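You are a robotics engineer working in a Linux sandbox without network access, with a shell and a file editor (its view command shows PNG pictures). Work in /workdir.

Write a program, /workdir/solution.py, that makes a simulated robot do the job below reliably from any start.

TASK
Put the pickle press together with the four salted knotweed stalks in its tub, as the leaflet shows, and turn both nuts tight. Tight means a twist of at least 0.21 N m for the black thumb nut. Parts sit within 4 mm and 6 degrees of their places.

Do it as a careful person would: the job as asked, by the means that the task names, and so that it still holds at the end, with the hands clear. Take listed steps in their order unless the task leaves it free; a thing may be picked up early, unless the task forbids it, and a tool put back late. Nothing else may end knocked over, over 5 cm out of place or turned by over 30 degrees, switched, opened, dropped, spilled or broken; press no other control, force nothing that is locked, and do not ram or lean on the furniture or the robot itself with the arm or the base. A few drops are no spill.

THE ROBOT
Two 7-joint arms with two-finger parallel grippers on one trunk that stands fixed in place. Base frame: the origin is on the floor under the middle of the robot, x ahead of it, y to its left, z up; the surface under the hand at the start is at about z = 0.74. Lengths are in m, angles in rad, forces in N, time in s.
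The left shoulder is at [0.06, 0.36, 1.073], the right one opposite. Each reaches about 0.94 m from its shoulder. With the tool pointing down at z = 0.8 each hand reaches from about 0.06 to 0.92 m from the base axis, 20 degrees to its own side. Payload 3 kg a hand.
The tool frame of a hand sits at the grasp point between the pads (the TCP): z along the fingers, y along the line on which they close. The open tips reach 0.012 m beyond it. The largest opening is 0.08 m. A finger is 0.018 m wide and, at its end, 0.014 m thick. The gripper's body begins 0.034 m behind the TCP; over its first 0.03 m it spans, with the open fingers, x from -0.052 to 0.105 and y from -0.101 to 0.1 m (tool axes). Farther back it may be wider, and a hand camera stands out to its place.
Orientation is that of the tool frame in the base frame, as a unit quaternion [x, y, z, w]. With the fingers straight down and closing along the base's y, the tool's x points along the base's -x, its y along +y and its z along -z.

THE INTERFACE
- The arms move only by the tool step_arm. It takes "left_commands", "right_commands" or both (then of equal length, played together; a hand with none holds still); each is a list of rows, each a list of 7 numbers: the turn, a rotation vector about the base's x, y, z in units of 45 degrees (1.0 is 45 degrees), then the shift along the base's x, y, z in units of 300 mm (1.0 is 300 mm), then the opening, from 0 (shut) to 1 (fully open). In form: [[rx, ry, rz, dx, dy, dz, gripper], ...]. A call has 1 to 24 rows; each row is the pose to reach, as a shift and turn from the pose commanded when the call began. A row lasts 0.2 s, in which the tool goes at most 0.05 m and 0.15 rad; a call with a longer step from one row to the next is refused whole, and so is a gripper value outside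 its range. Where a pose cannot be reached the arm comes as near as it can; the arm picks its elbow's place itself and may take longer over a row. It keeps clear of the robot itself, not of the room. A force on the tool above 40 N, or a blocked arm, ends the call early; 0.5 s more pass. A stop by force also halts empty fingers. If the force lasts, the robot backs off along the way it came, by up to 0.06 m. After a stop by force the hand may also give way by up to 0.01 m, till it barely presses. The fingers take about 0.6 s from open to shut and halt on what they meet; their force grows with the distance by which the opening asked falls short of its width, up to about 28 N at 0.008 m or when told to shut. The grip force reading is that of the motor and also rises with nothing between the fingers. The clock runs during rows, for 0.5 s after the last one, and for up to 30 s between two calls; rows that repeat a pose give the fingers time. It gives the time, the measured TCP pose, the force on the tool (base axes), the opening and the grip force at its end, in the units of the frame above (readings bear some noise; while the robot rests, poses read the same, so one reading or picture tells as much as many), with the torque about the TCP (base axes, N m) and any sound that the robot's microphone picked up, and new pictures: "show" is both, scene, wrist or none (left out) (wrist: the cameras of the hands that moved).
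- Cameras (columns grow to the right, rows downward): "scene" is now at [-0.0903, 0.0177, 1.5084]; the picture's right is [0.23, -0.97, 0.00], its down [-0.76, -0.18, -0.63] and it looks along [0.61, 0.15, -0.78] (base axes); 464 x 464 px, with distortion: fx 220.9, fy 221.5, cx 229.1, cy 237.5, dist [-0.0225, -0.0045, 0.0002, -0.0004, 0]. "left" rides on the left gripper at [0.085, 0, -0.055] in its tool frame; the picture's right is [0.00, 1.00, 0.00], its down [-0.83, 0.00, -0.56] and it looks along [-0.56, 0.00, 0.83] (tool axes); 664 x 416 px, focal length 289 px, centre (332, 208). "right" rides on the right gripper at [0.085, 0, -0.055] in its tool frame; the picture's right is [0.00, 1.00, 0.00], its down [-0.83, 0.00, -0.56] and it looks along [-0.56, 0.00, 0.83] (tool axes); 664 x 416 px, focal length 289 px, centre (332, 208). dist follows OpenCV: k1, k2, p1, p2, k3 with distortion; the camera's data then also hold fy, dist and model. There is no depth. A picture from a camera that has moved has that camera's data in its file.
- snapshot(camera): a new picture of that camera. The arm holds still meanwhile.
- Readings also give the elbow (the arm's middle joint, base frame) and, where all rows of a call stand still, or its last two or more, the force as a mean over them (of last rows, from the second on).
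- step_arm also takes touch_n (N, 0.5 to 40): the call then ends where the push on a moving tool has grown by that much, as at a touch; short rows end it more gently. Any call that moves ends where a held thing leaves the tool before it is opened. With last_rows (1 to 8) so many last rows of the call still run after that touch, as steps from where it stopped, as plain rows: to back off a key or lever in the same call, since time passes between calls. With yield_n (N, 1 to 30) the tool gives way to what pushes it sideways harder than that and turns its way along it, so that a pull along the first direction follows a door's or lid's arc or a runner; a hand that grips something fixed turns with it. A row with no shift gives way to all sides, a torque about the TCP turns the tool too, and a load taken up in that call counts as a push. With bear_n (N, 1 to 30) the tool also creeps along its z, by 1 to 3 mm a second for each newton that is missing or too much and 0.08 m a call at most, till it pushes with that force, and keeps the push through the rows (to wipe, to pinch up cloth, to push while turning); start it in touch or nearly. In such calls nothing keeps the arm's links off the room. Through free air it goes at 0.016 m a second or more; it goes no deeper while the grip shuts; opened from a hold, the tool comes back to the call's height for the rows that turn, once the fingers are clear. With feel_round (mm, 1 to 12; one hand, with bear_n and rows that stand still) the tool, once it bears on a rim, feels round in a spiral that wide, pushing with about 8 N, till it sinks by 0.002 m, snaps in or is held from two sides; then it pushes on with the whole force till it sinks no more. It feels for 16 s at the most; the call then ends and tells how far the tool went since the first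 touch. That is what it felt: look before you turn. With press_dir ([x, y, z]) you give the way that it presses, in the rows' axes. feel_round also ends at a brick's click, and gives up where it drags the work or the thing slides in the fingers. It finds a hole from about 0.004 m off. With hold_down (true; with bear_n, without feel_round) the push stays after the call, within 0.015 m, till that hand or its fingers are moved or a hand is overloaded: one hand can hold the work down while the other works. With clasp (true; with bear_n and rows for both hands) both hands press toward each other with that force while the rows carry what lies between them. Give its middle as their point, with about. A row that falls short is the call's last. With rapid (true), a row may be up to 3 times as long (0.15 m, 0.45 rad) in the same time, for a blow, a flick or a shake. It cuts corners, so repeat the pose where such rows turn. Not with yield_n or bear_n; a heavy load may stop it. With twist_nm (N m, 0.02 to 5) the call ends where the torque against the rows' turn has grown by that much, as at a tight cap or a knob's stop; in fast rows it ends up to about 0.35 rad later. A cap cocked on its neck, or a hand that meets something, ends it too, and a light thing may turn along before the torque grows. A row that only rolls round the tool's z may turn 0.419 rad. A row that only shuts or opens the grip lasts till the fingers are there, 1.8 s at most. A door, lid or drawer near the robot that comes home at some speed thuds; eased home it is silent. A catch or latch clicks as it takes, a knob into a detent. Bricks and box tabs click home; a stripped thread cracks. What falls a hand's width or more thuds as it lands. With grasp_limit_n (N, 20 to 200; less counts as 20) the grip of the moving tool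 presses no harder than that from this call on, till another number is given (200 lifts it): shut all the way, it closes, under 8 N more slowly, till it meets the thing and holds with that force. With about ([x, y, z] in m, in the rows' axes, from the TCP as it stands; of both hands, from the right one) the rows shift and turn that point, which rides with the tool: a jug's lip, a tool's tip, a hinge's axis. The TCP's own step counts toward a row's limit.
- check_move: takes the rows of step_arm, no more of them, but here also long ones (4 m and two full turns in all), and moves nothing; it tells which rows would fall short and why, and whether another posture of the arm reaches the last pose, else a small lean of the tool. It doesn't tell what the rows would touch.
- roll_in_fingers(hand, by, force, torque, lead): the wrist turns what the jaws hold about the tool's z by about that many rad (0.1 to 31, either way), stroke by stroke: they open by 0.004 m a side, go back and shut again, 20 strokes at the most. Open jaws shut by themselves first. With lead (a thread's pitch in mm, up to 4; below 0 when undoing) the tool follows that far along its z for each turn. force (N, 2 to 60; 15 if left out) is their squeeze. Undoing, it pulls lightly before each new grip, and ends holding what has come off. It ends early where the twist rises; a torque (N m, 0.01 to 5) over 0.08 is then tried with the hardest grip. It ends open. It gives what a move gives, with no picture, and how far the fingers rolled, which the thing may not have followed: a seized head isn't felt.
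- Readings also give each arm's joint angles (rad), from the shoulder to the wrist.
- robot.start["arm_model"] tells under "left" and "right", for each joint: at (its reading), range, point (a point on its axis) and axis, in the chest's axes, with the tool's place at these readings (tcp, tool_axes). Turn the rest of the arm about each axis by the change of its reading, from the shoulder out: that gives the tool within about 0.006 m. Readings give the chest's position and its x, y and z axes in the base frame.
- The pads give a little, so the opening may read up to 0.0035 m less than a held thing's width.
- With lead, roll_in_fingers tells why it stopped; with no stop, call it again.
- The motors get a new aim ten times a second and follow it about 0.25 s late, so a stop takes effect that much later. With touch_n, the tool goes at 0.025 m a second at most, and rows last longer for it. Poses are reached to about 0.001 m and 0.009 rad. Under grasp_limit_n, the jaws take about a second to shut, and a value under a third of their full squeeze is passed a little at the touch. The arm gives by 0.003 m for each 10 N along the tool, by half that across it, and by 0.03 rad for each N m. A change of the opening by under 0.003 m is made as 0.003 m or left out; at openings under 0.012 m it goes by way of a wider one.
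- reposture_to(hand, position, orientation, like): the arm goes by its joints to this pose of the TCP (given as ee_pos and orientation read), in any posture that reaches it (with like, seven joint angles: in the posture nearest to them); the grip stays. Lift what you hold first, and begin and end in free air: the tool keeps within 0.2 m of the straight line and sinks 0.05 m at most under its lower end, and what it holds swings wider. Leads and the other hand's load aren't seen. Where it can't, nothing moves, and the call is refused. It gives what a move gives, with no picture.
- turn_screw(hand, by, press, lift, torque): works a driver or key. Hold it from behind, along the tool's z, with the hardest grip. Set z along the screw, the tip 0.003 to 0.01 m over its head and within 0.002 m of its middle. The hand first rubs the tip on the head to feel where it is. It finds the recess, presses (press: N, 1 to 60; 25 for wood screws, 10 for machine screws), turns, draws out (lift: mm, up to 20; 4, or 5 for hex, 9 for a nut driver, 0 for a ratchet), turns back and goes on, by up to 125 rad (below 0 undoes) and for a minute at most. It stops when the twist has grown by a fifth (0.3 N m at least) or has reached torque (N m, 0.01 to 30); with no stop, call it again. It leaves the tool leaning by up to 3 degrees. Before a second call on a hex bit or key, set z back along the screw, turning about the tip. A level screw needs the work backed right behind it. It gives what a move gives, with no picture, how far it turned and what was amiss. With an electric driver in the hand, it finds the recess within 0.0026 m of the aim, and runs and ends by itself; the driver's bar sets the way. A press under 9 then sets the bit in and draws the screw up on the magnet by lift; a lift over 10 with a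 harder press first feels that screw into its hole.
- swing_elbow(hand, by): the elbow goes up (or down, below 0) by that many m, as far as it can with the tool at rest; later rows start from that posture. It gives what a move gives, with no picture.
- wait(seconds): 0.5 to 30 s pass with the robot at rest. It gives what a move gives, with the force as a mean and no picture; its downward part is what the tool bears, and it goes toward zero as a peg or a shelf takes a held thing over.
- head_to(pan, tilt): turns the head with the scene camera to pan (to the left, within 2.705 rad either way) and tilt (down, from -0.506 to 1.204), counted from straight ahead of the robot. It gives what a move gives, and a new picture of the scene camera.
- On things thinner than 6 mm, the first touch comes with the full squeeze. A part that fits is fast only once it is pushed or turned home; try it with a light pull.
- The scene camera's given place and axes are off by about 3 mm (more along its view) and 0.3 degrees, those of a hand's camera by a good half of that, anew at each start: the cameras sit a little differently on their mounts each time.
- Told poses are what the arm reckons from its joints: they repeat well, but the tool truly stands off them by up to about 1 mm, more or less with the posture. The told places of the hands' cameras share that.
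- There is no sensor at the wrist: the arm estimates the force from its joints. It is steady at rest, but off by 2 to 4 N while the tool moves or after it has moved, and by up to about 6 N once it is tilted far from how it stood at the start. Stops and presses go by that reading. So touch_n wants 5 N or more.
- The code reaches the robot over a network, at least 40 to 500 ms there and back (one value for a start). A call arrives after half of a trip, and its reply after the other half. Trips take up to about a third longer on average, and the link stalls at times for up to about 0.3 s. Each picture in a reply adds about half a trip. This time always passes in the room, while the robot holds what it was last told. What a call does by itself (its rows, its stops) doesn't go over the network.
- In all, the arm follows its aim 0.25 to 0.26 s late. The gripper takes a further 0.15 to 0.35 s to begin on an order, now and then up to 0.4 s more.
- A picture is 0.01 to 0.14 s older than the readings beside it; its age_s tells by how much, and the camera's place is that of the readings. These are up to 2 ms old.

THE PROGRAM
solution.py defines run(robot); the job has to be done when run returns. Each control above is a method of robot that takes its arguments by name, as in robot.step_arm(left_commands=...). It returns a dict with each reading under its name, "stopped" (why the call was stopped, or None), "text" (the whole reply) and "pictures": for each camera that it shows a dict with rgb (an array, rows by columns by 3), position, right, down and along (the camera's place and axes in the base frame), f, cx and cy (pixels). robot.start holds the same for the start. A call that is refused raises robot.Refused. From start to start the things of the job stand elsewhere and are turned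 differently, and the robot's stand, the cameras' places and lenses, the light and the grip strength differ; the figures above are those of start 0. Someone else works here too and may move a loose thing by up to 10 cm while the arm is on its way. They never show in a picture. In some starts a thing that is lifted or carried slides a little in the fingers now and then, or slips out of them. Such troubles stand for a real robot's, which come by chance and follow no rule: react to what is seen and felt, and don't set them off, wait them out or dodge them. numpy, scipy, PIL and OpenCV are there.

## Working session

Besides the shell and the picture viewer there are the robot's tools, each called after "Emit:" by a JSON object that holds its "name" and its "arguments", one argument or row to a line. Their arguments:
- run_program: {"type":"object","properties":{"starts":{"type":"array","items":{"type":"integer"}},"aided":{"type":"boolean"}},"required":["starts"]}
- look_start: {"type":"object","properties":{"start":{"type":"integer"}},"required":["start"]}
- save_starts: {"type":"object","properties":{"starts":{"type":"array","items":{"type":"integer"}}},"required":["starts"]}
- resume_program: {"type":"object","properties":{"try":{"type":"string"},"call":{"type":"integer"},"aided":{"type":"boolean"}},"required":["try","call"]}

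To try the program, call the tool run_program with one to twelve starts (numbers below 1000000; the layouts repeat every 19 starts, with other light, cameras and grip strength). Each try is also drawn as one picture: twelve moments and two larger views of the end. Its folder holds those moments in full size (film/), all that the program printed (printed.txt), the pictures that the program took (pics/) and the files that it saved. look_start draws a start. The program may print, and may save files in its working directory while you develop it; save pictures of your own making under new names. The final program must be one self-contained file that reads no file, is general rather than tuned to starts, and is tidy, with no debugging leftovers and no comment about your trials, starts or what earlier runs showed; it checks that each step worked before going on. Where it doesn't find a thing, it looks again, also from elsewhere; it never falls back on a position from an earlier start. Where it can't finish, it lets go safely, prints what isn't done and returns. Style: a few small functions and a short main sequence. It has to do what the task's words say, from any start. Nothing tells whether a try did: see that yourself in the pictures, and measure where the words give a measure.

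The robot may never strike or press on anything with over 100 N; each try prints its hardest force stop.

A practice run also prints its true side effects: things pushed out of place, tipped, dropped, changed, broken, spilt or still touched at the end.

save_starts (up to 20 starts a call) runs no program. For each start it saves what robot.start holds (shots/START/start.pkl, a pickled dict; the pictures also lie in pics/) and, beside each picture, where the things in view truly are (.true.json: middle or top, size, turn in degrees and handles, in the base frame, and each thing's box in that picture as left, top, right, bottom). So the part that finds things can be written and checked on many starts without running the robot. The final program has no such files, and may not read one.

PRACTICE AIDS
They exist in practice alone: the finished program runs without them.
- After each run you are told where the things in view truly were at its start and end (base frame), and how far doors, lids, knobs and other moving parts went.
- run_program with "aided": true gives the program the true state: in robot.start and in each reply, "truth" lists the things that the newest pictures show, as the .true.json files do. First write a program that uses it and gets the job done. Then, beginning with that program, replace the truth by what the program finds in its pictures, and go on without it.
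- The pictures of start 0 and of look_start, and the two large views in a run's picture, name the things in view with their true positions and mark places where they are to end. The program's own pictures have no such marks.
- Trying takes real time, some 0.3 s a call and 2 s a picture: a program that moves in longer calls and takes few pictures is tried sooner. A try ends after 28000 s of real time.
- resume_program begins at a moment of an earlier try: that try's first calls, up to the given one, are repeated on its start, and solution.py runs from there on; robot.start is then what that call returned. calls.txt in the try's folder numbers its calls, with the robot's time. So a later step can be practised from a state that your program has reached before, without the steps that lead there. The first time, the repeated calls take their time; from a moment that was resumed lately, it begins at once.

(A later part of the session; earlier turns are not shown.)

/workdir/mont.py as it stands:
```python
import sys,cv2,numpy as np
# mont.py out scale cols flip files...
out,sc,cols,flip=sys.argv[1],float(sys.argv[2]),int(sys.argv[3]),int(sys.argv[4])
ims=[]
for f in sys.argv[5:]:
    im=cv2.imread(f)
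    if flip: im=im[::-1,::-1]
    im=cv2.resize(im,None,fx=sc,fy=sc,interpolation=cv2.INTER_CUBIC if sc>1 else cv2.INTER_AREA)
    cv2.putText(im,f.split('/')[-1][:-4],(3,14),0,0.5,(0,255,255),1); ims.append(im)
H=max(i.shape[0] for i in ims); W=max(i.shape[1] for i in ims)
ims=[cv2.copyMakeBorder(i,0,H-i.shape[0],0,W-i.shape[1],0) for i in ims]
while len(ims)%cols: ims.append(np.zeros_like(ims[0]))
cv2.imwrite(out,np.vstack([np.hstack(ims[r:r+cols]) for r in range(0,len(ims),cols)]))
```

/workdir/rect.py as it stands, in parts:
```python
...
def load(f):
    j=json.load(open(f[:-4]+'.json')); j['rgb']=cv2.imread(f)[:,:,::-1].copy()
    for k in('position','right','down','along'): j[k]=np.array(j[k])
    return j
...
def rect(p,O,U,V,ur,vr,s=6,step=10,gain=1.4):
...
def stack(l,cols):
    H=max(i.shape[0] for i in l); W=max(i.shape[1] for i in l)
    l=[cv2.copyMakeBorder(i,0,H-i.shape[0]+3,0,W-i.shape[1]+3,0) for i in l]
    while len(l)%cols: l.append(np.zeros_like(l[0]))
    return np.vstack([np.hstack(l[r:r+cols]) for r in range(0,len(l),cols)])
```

View /workdir/v/a.png

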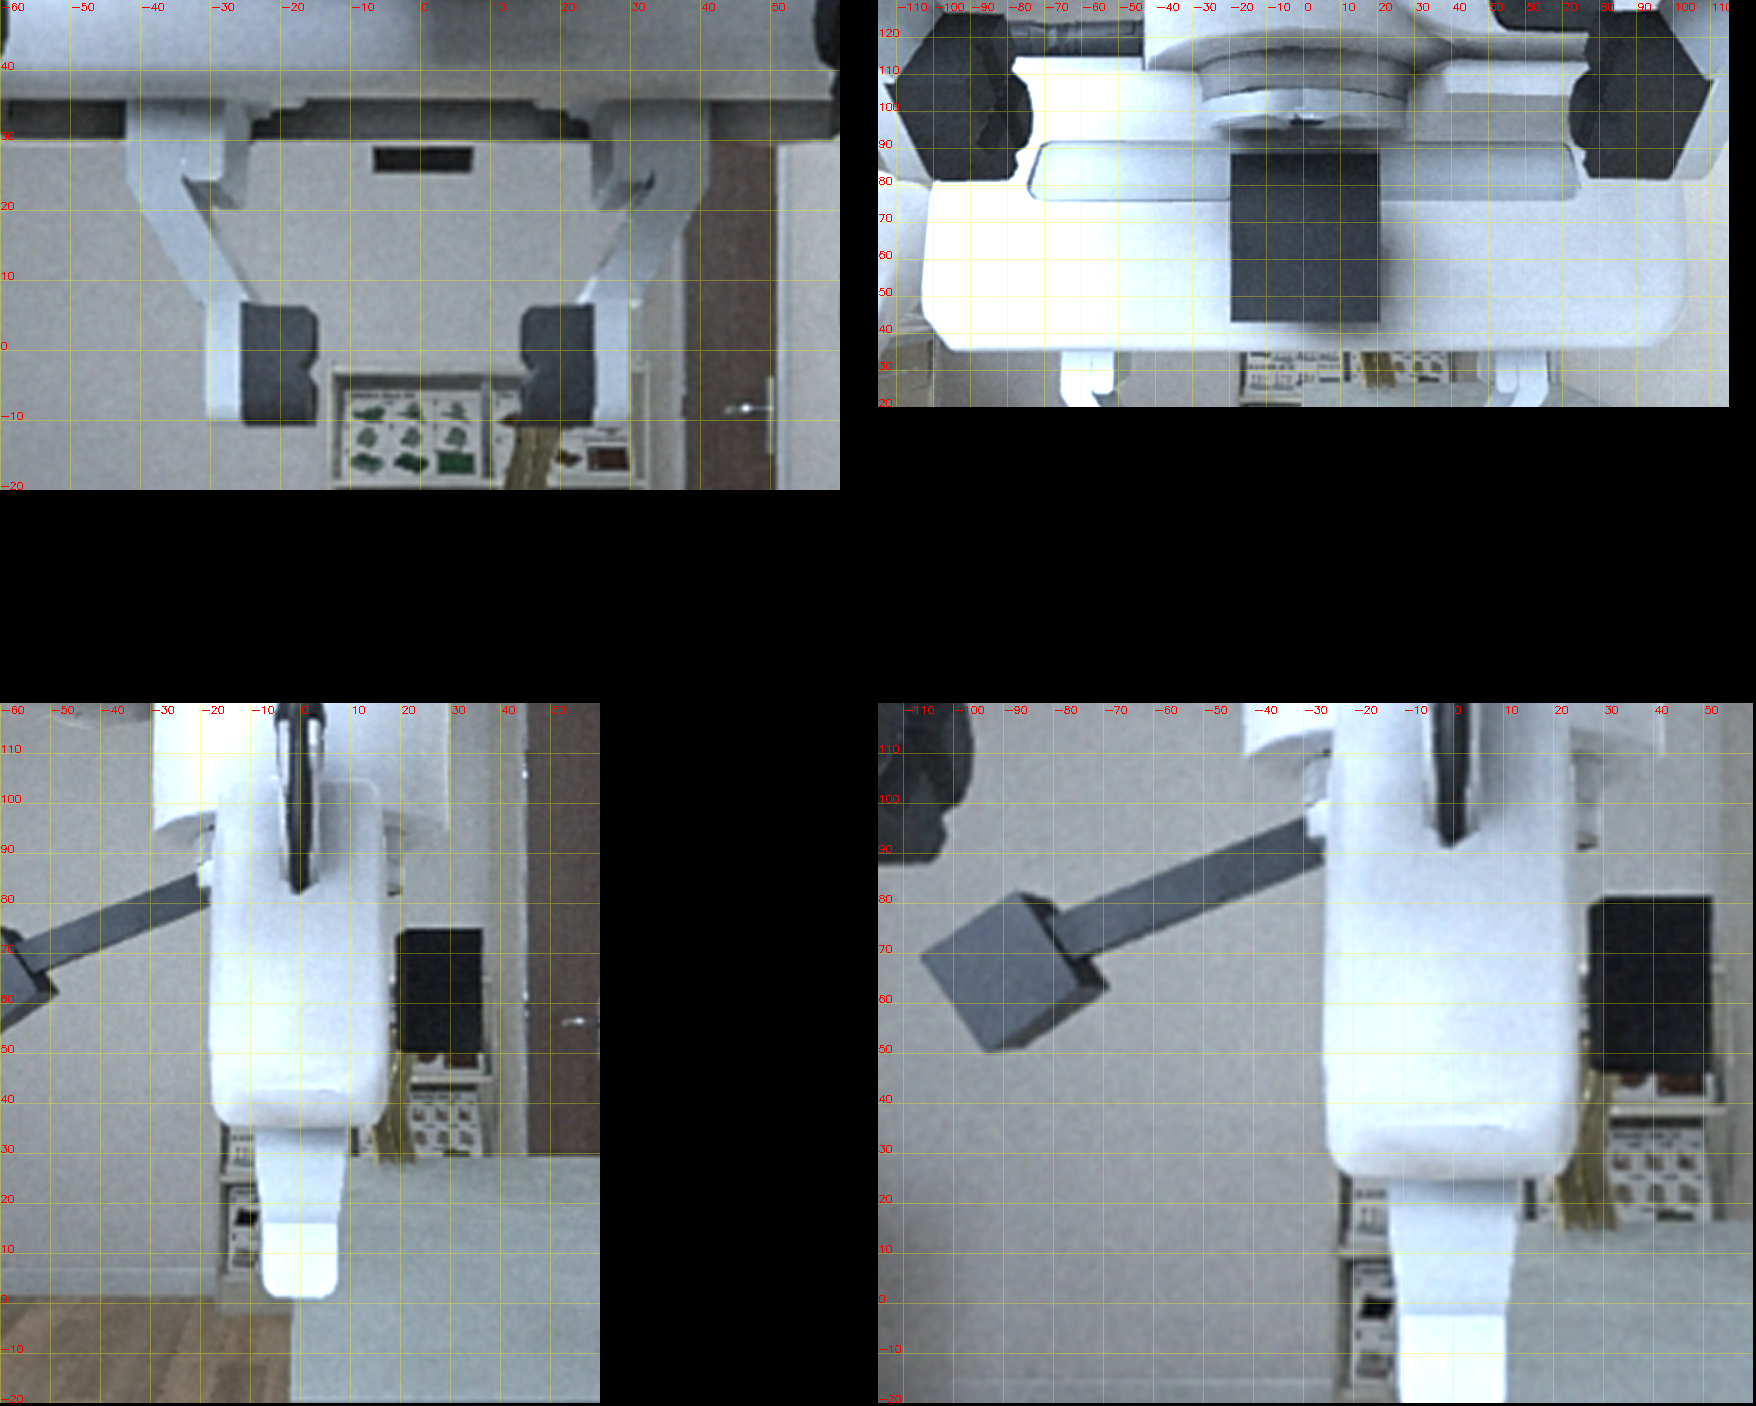

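```bash
cd /workdir; P=runs/003_start0/pics; python3 mont.py v/a.png 1.4 2 1 $P/{032,034,039,044,049,052}_right.png;  python3 mont.py v/b.png 1.4 2 1 $P/{057,061,064,068}_left.png
```

```text
(no output)
```

View /workdir/v/a.png

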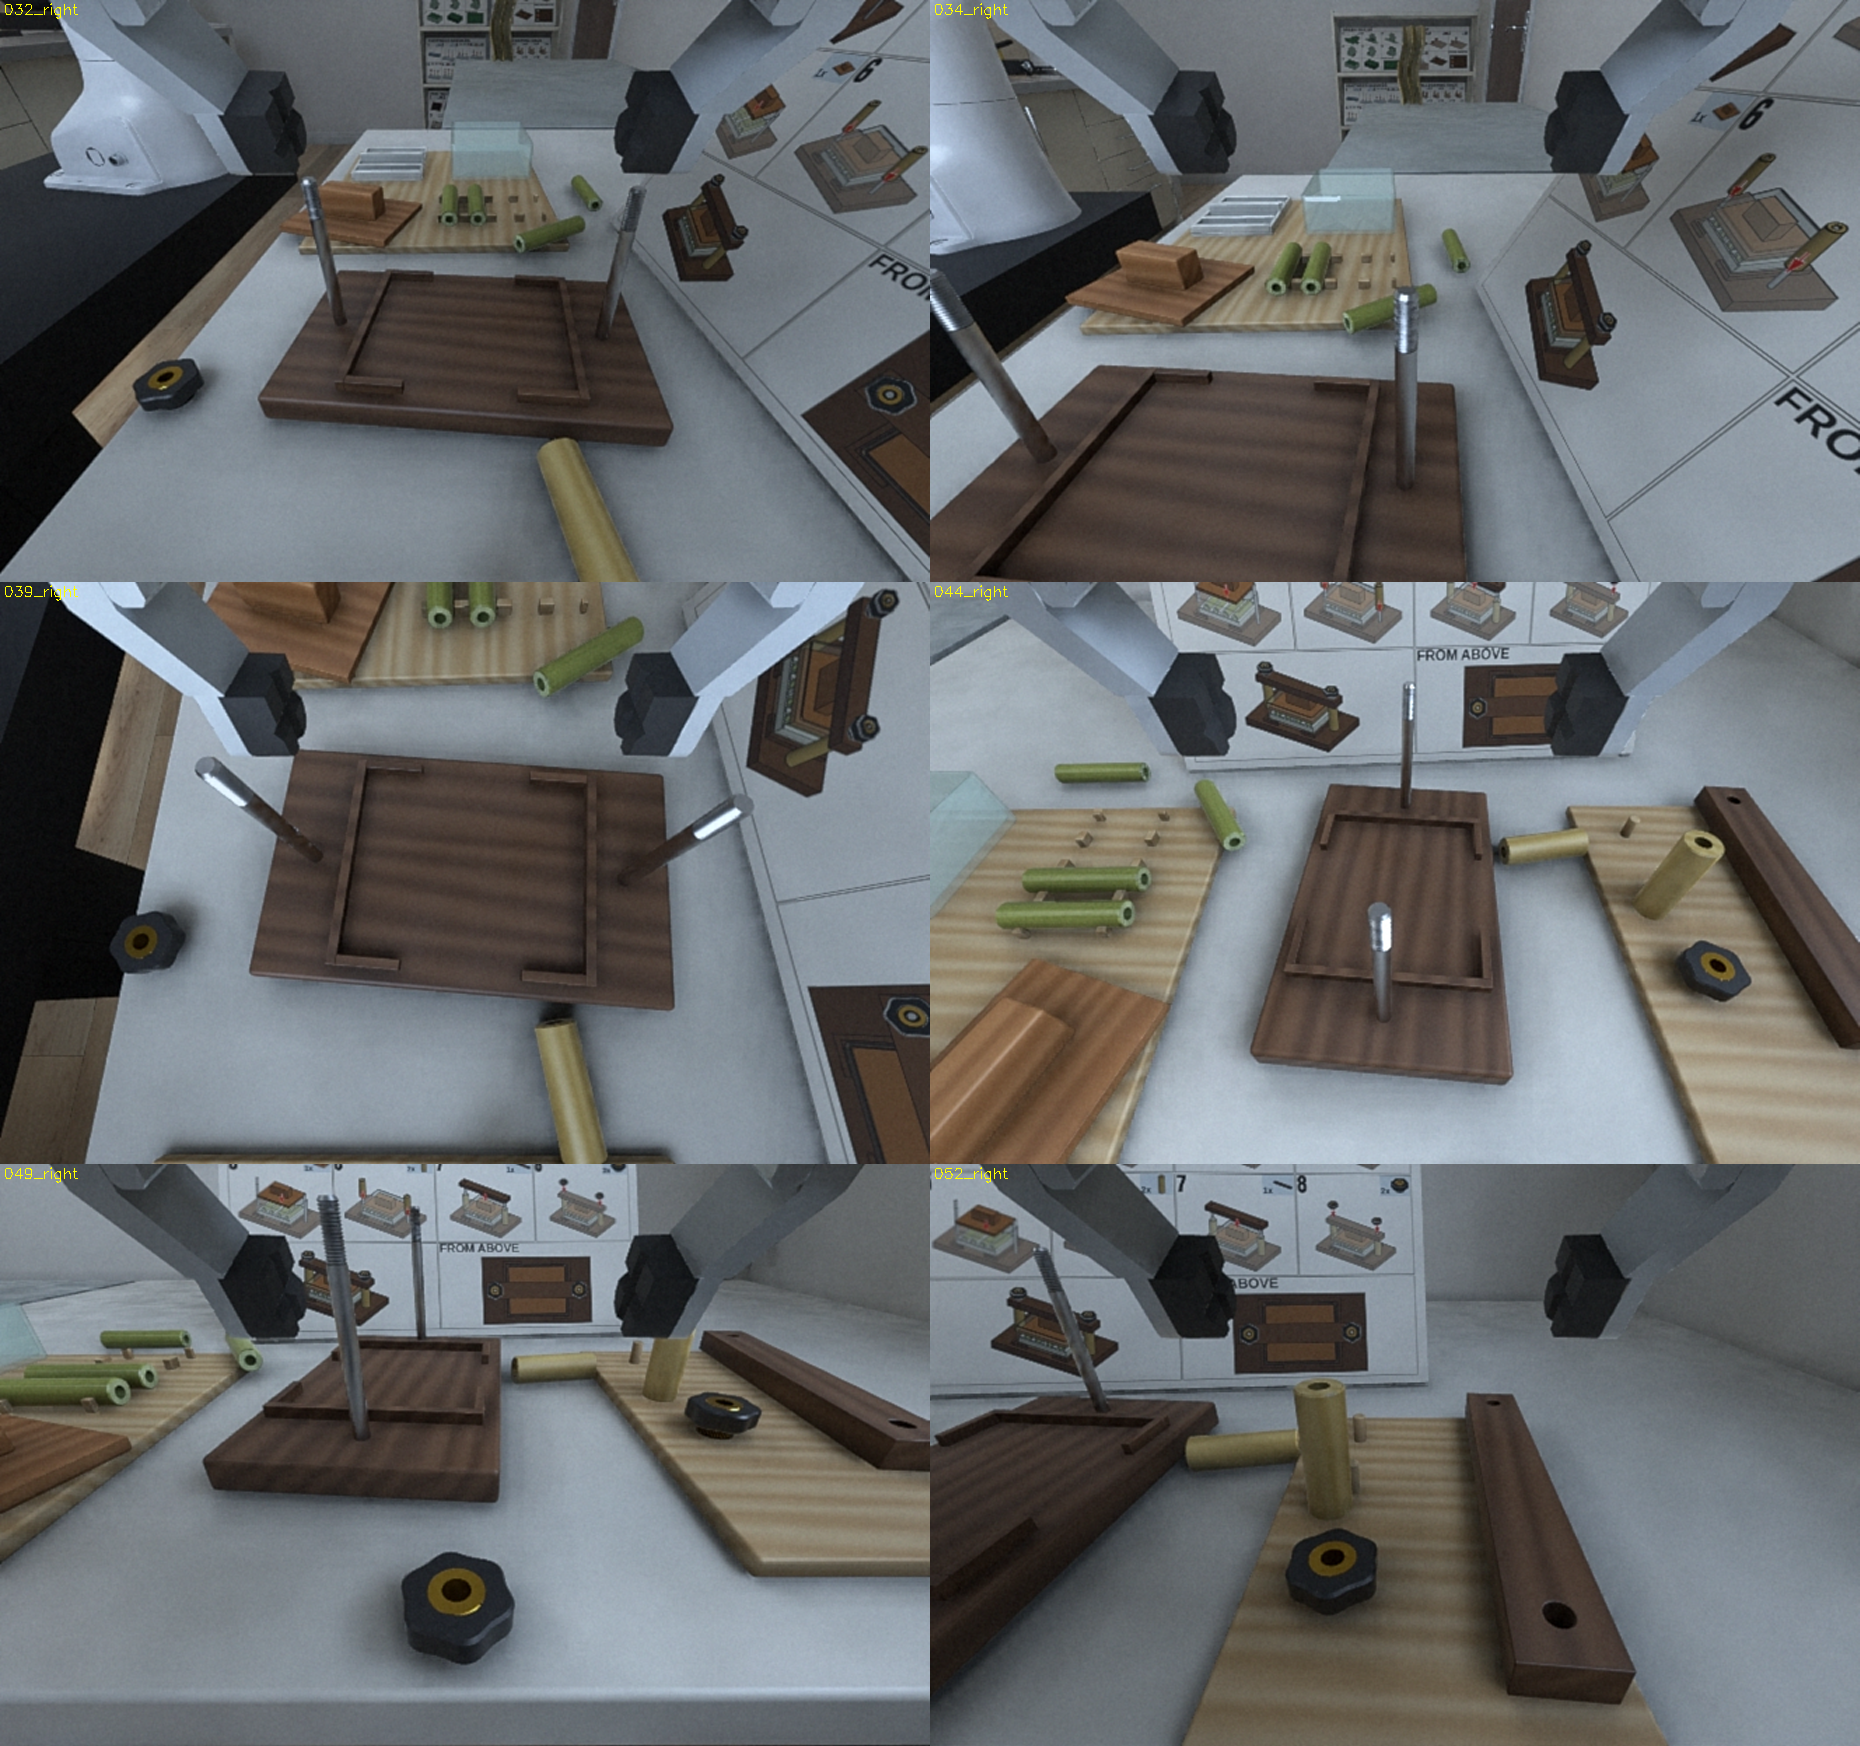

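View /workdir/v/b.png

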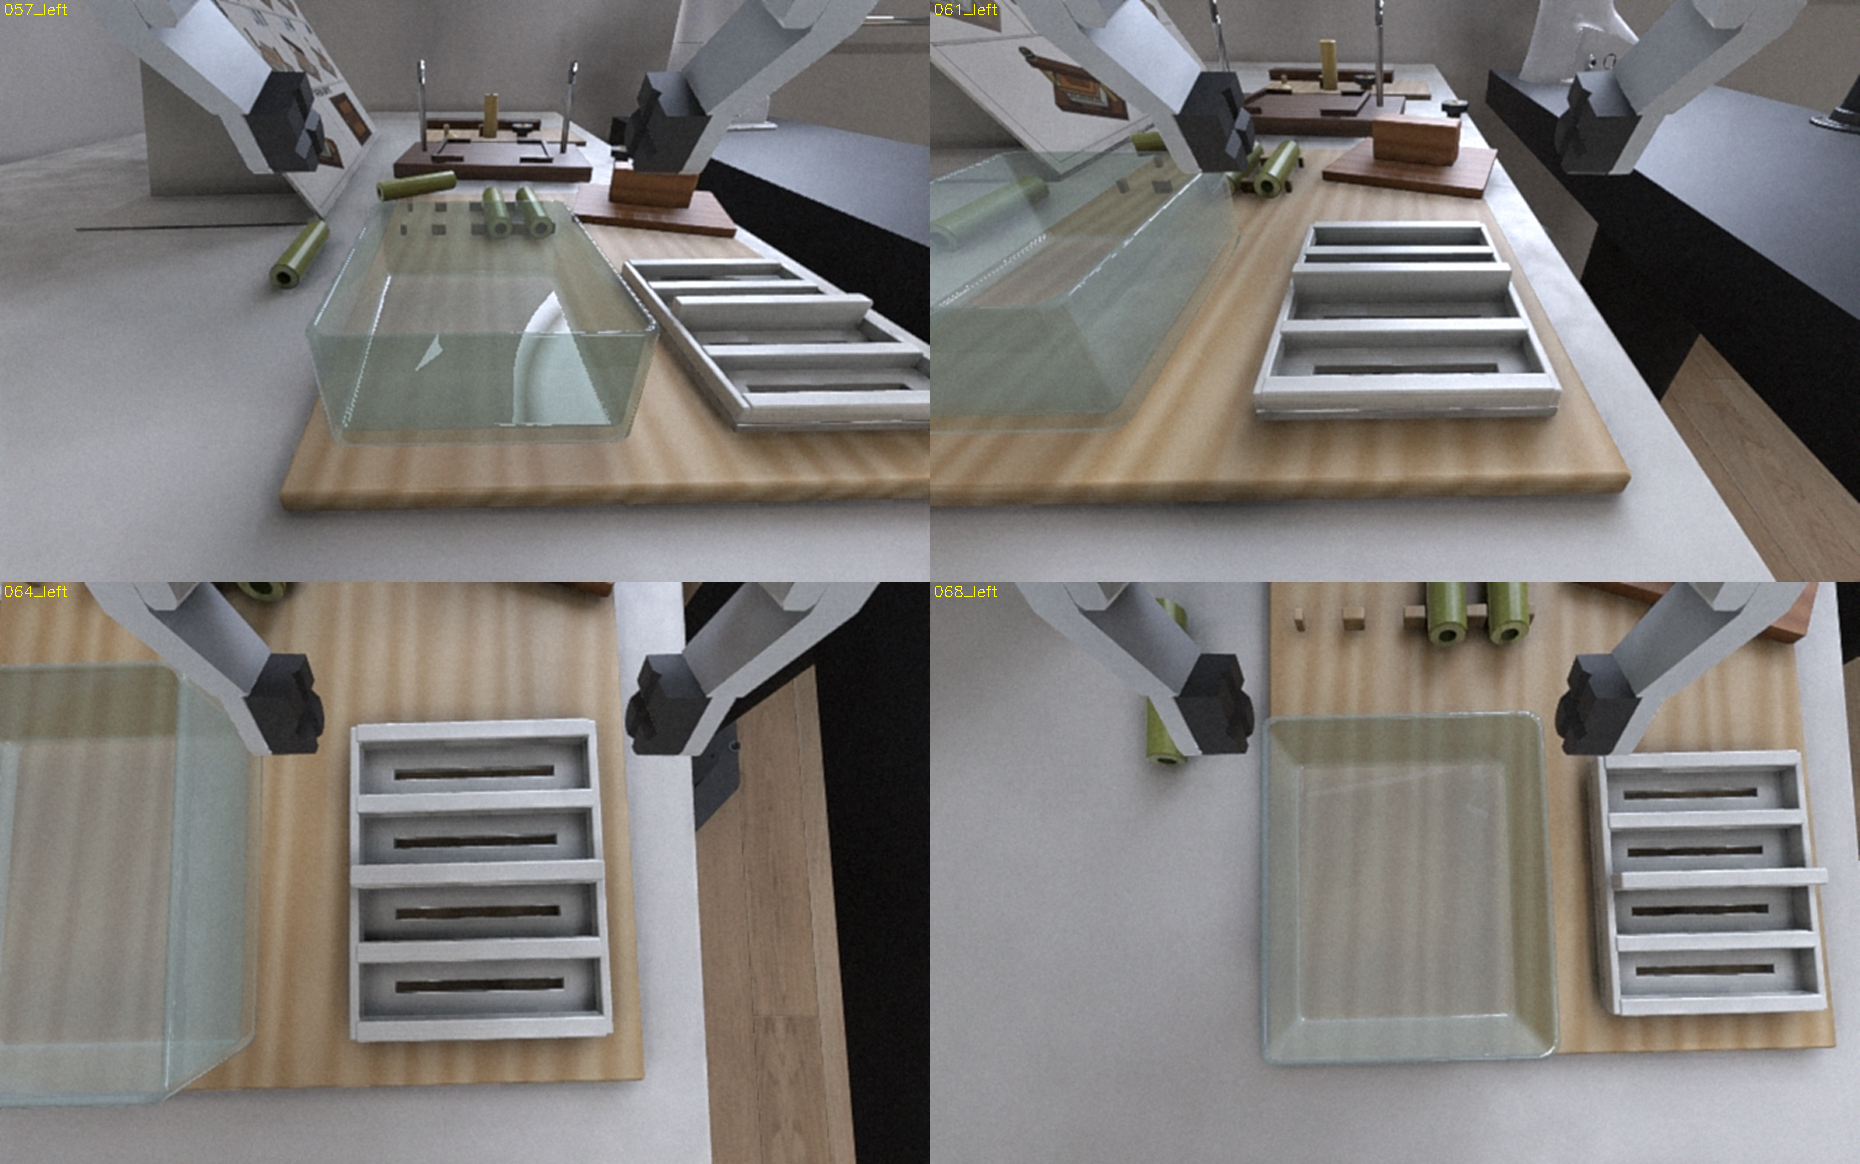

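```bash
cd /workdir; python3 - <<'E'
import pickle,numpy as np
from scipy.spatial.transform import Rotation as Rot
for i in range(0,19,2):
    s=pickle.load(open(f'shots/{i}/start.pkl','rb'))
    o=[]
    for h in('left','right'):
        p=s['pictures'][h]; R=Rot.from_quat(s[h+'_orientation']).as_matrix()
        o+=[p['rgb'].shape[:2],p['f'],p['cx'],p['cy'],'dist' in p,(R.T@(p['position']-s[h+'_ee_pos'])).round(4).tolist(),(R.T@p['along']).round(3).tolist(),s[h+'_ee_pos']]
    print(i,*o[:8],o[9],o[-1],s['chest position'],s['arm_model']['left']['point'][0])
from rect import *
P='runs/003_start0/pics/'
def ax(y): y=np.radians(y); return [np.cos(y),np.sin(y),0],[-np.sin(y),np.cos(y),0]
U,V=ax(-5)
a=rect(load(P+'041_right.png'),[0.461,-0.004,0.762],U,V,(-115,115),(-70,70),s=4,gain=2.2)
U,V=ax(-88)
b=rect(load(P+'064_left.png'),[0.359,0.35,0.761],U,V,(-65,65),(-55,55),s=6,gain=1.1)
U,V=ax(-5)
c=rect(load(P+'032_right.png'),[0.461,-0.004,0.74],U,[0,0,1],(-115,115),(-20,125),s=4,gain=2)
d=rect(load(P+'049_right.png'),[0.376,0.0035,0.74],[0,-1,0],[0,0,1],(-30,30),(0,125),s=6,gain=2)
e=rect(load(P+'049_right.png'),[0.405,-0.18,0.749],[-.57,-.82,0],[0,0,1],(-30,30),(-10,30),s=8,gain=2)
cv2.imwrite('v/a.png',stack([a,b,c,np.hstack([d,cv2.copyMakeBorder(e,0,d.shape[0]-e.shape[0],0,0,0)])],2))
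E
```

```text
0 (416, 664) 289.2 332.0 208.0 False [0.0853, 0.0, -0.0546] [-0.562, 0.0, 0.827] [0.4855, 0.2554, 1.0734] 289.2 [0.6024, -0.2029, 1.0465] [0.0, -0.0003, 1.073] [0.06, 0.36, 0.0]
2 (416, 664) 289.2 332.0 208.0 False [0.0849, -0.0004, -0.0547] [-0.563, -0.002, 0.827] [0.6412, 0.2308, 0.9932] 289.2 [0.586, -0.207, 1.0053] [0.0, -0.0, 1.0731] [0.06, 0.36, 0.0]
4 (416, 664) 289.2 332.0 208.0 False [0.0851, -0.0005, -0.0547] [-0.561, 0.002, 0.828] [0.621, 0.2321, 1.0749] 289.2 [0.432, -0.313, 1.0435] [0.0001, -0.0, 1.073] [0.06, 0.36, 0.0]
6 (416, 664) 289.2 332.0 208.0 False [0.0855, 0.0003, -0.0549] [-0.562, 0.001, 0.827] [0.6303, 0.2112, 1.0595] 289.2 [0.6377, -0.2484, 1.0543] [0.0, -0.0001, 1.073] [0.06, 0.36, 0.0]
8 (416, 664) 289.2 332.0 208.0 False [0.0853, 0.0006, -0.0547] [-0.563, -0.0, 0.826] [0.5717, 0.3171, 1.0566] 289.2 [0.5428, -0.2289, 0.9839] [0.0002, -0.0001, 1.0729] [0.06, 0.36, 0.0]
10 (416, 664) 289.2 332.0 208.0 False [0.0848, -0.0004, -0.0546] [-0.563, 0.001, 0.826] [0.4089, 0.0376, 1.079] 289.2 [0.4972, -0.383, 0.9996] [-0.0001, -0.0, 1.0728] [0.06, 0.36, 0.0]
12 (416, 664) 289.2 332.0 208.0 False [0.0856, -0.0, -0.0548] [-0.563, -0.001, 0.826] [0.5832, 0.1747, 1.0384] 289.2 [0.4837, -0.2676, 1.0851] [-0.0001, -0.0, 1.0729] [0.06, 0.36, 0.0]
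14 (416, 664) 289.2 332.0 208.0 False [0.085, 0.0003, -0.0548] [-0.562, 0.001, 0.827] [0.6226, 0.1874, 1.0284] 289.2 [0.6157, -0.2867, 0.9941] [-0.0001, -0.0, 1.0731] [0.06, 0.36, 0.0]
16 (416, 664) 289.2 332.0 208.0 False [0.0845, -0.0002, -0.0547] [-0.561, 0.0, 0.828] [0.6741, 0.1424, 1.0861] 289.2 [0.4648, -0.279, 1.0613] [-0.0001, 0.0001, 1.0729] [0.06, 0.36, 0.0]
18 (416, 664) 289.2 332.0 208.0 False [0.0854, -0.0001, -0.055] [-0.562, 0.001, 0.827] [0.5487, 0.3047, 1.0459] 289.2 [0.6256, -0.1792, 1.0608] [-0.0, -0.0, 1.0729] [0.06, 0.36, 0.0]
```

View /workdir/v/a.png

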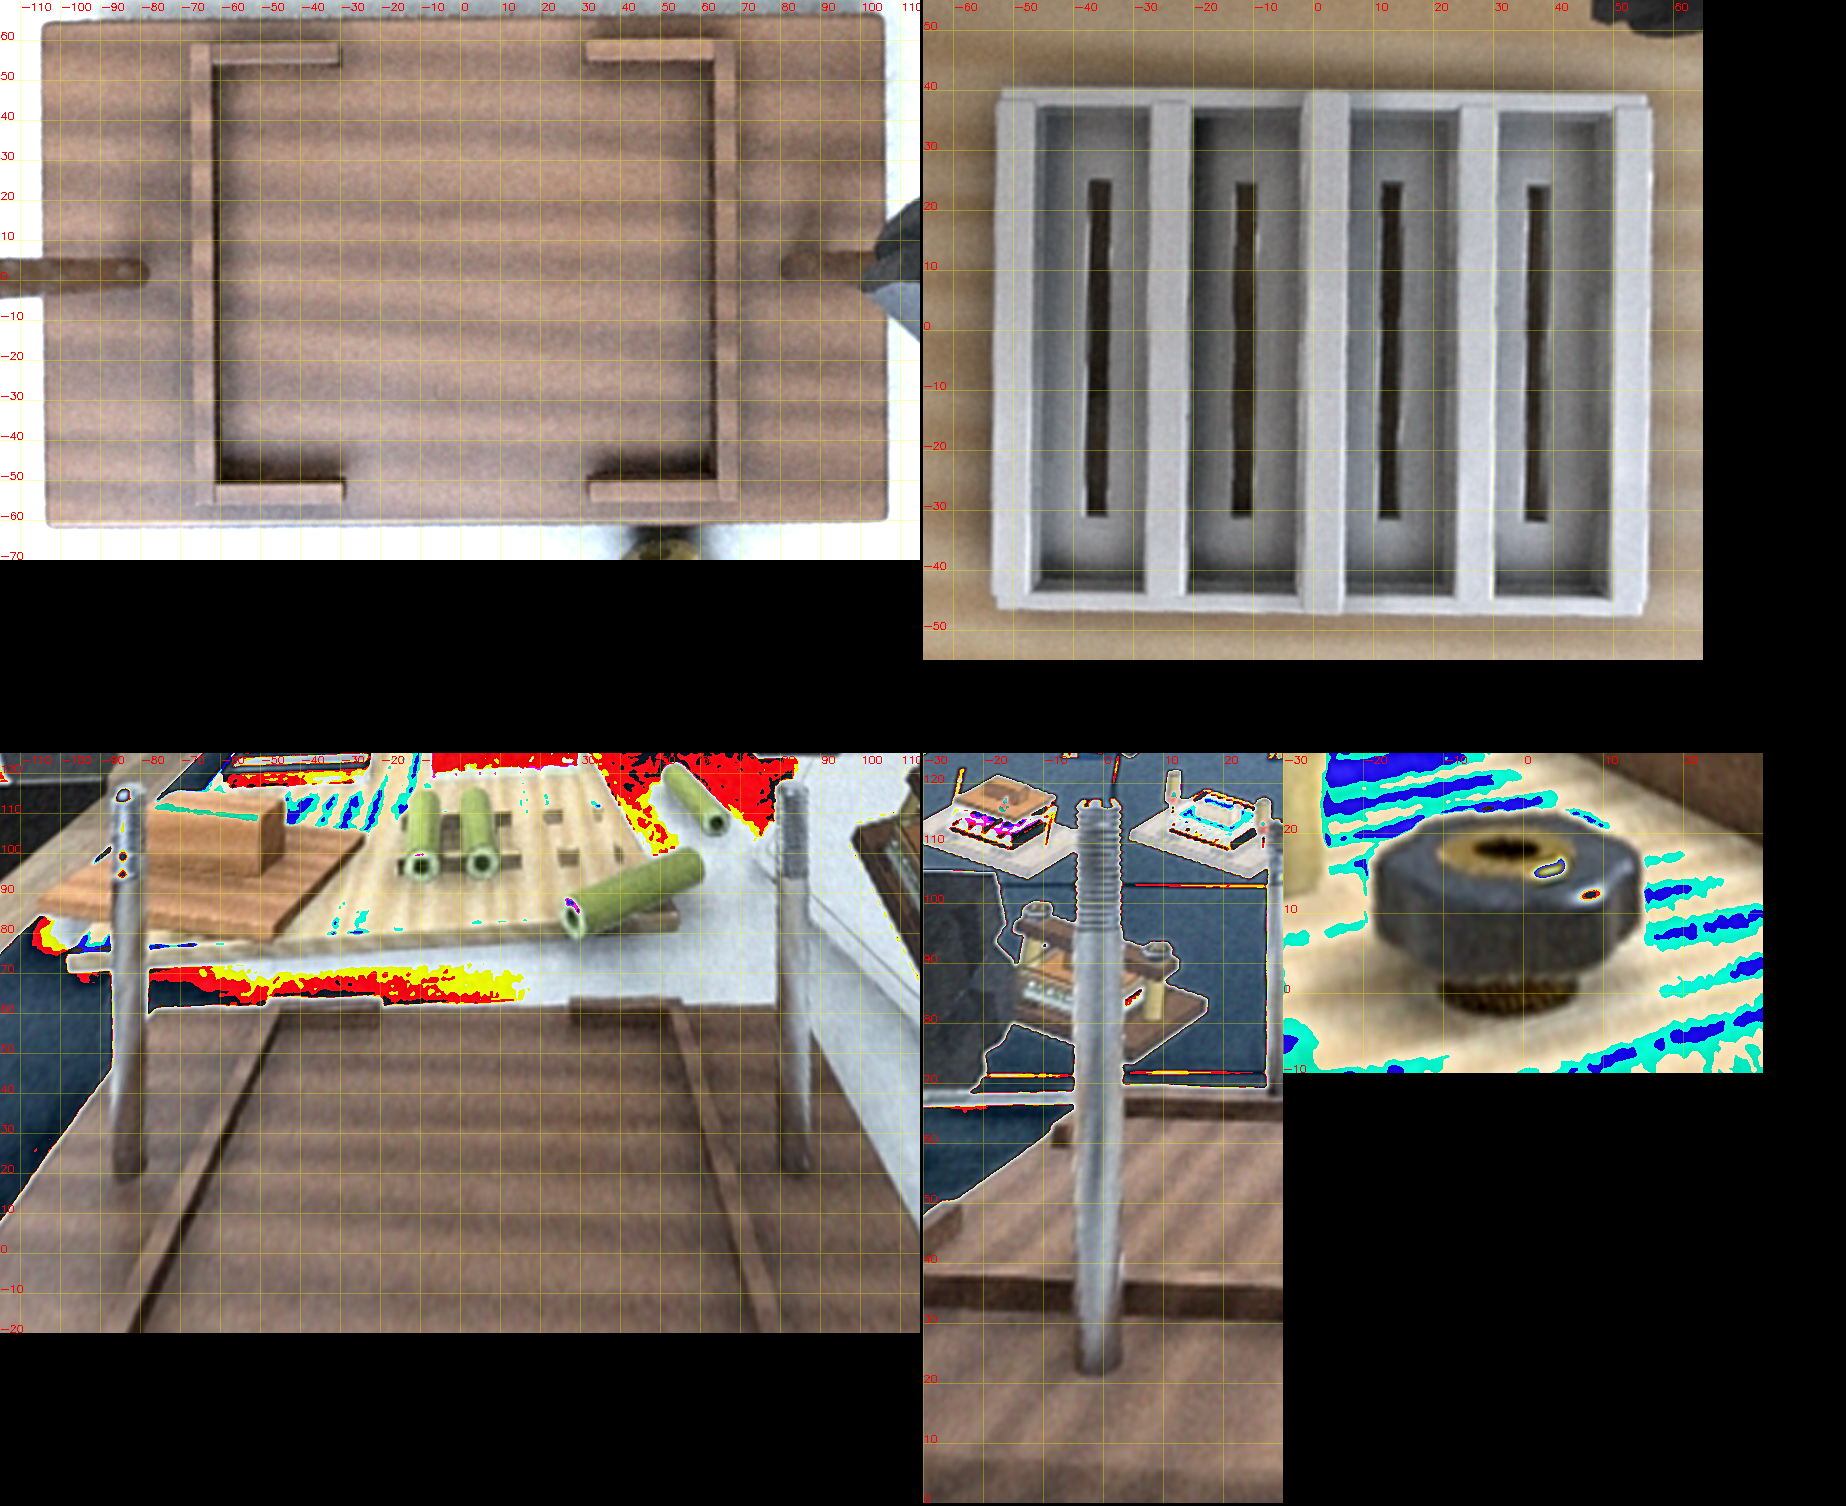

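```bash
mkdir -p /workdir/src; cd /workdir; cat > src/a_geom.py <<'E'
"""Assemble the pickle press as its leaflet shows and tighten both thumb nuts.

Every part has a small 3-D model. The hand cameras find the parts by colour and
locate them by fitting the models' edges; grasps are chosen against the same models.
"""
import itertools
from dataclasses import dataclass, field

import cv2
import numpy as np
from scipy.spatial.transform import Rotation

MM = 0.001
DEG = np.pi / 180
X, Y, Z = np.eye(3)


# ---------------------------------------------------------------- geometry

def shift(x=0.0, y=0.0, z=0.0):
    pose = np.eye(4)
    pose[:3, 3] = x, y, z
    return pose


def turn(vector):
    pose = np.eye(4)
    pose[:3, :3] = cv2.Rodrigues(np.asarray(vector, float))[0]
    return pose


def inv(pose):
    out = np.eye(4)
    out[:3, :3] = pose[:3, :3].T
    out[:3, 3] = -pose[:3, :3].T @ pose[:3, 3]
    return out


def apply(pose, points):
    return points @ pose[:3, :3].T + pose[:3, 3]


def unit(v):
    return v / np.maximum(np.linalg.norm(v, axis=-1, keepdims=True), 1e-12)


def angle(a, b):
    return np.arccos(np.clip(unit(a) @ unit(b), -1, 1))


def wrap(a, period=2 * np.pi):
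    return (a + period / 2) % period - period / 2


def rotvec(a, b):
    """The turn, about the base's axes, that takes pose a to pose b."""
    return Rotation.from_matrix(b[:3, :3] @ a[:3, :3].T).as_rotvec()


def moved(pose, by=(0, 0, 0), turned=(0, 0, 0)):
    """The pose turned about its own origin and shifted, both in the base's axes."""
    out = turn(turned) @ pose
    out[:3, 3] = pose[:3, 3] + by
    return out


def gap(a, b):
    return np.linalg.norm(a[:3, 3] - b[:3, 3])


@dataclass
class Solid:
    """A box, or a cylinder along z, given by its middle's pose and its half sizes."""
    pose: np.ndarray
    half: np.ndarray
    round: bool = False

    def at(self, pose):
        return Solid(pose @ self.pose, self.half, self.round)

    def distance(self, points):
        q = np.abs(apply(inv(self.pose), points))
        if self.round:
            q = np.stack([np.hypot(q[..., 0], q[..., 1]), q[..., 2]], -1) - self.half[1:]
        else:
            q = q - self.half
        return np.linalg.norm(np.maximum(q, 0), axis=-1) + np.minimum(q.max(-1), 0)

    def hides(self, eye, points):
        """Which of the points lie behind this solid, seen from the eye."""
        local = inv(self.pose)
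        origin = apply(local, eye)
        ray = apply(local, points) - origin + 1e-12
        half = self.half - 0.25 * MM
        a, b = (-half - origin) / ray, (half - origin) / ray
        enter, leave = np.minimum(a, b).max(1), np.maximum(a, b).min(1)
        if self.round:
            square = (ray[:, :2] ** 2).sum(1)
            mid = -(ray[:, :2] @ origin[:2]) / square
            spread = mid ** 2 - (origin[:2] @ origin[:2] - half[0] ** 2) / square
            root = np.sqrt(np.maximum(spread, 0))
            enter, leave = np.maximum(enter, mid - root), np.minimum(leave, mid + root)
        return (enter < leave) & (enter < 1) & (leave > 0)


def box(xs, ys, zs):
    """A box between these bounds, in mm."""
    bounds = np.array([xs, ys, zs]) * MM
    return Solid(shift(*bounds.mean(1)), np.abs(bounds[:, 1] - bounds[:, 0]) / 2)


def cylinder(radius, zs, x=0.0):
    """An upright cylinder, in mm."""
    half = np.array([radius, radius, abs(zs[1] - zs[0]) / 2]) * MM
    return Solid(shift(x * MM, 0, np.mean(zs) * MM), half, True)


def both(half):
    return -half, half
E
cat > /workdir/v/dummy.txt <<'E'
E
python3 - <<'E'
from rect import *
P='runs/003_start0/pics/'; Q='runs/002_start0/pics/'
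def ax(y): y=np.radians(y); return [np.cos(y),np.sin(y),0],[-np.sin(y),np.cos(y),0]
U,V=ax(163)
a=rect(load(Q+'034_left.png'),[0.346,0.179,0.785],U,V,(-45,45),(-30,30),s=7,gain=1.5)
a2=rect(load(Q+'034_left.png'),[0.346,0.179,0.757],U,V,(-65,65),(-55,55),s=4,gain=1.5)
U,V=ax(-5)
b=rect(load(Q+'021_right.png'),[0.465,-0.259,0.765],U,V,(-110,110),(-25,25),s=4,gain=2.01)
U,V=ax(-86)
ln=np.radians(31)
Vv=[V[0]*np.sin(ln),V[1]*np.sin(ln),np.cos(ln)]
c=rect(load(Q+'013_right.png'),np.array([0.721,-0.014,0.74])-0.0965*np.array(V),U,Vv,(-230,230),(-20,320),s=1.9,step=20,gain=1.5)
d=rect(load(Q+'024_right.png'),[0.405,-0.18,0.766],[1,0,0],[0,1,0],(-25,25),(-25,25),s=8,step=5,gain=2.01)
e=rect(load(Q+'024_right.png'),[0.456,-0.171,0.81],[1,0,0],[0,1,0],(-25,25),(-25,25),s=8,step=5,gain=1.7)
cv2.imwrite('v/a.png',stack([stack([a,stack([d,e],2),b],1),stack([c,a2],1)],2))
E
```

```text
(no output)
```

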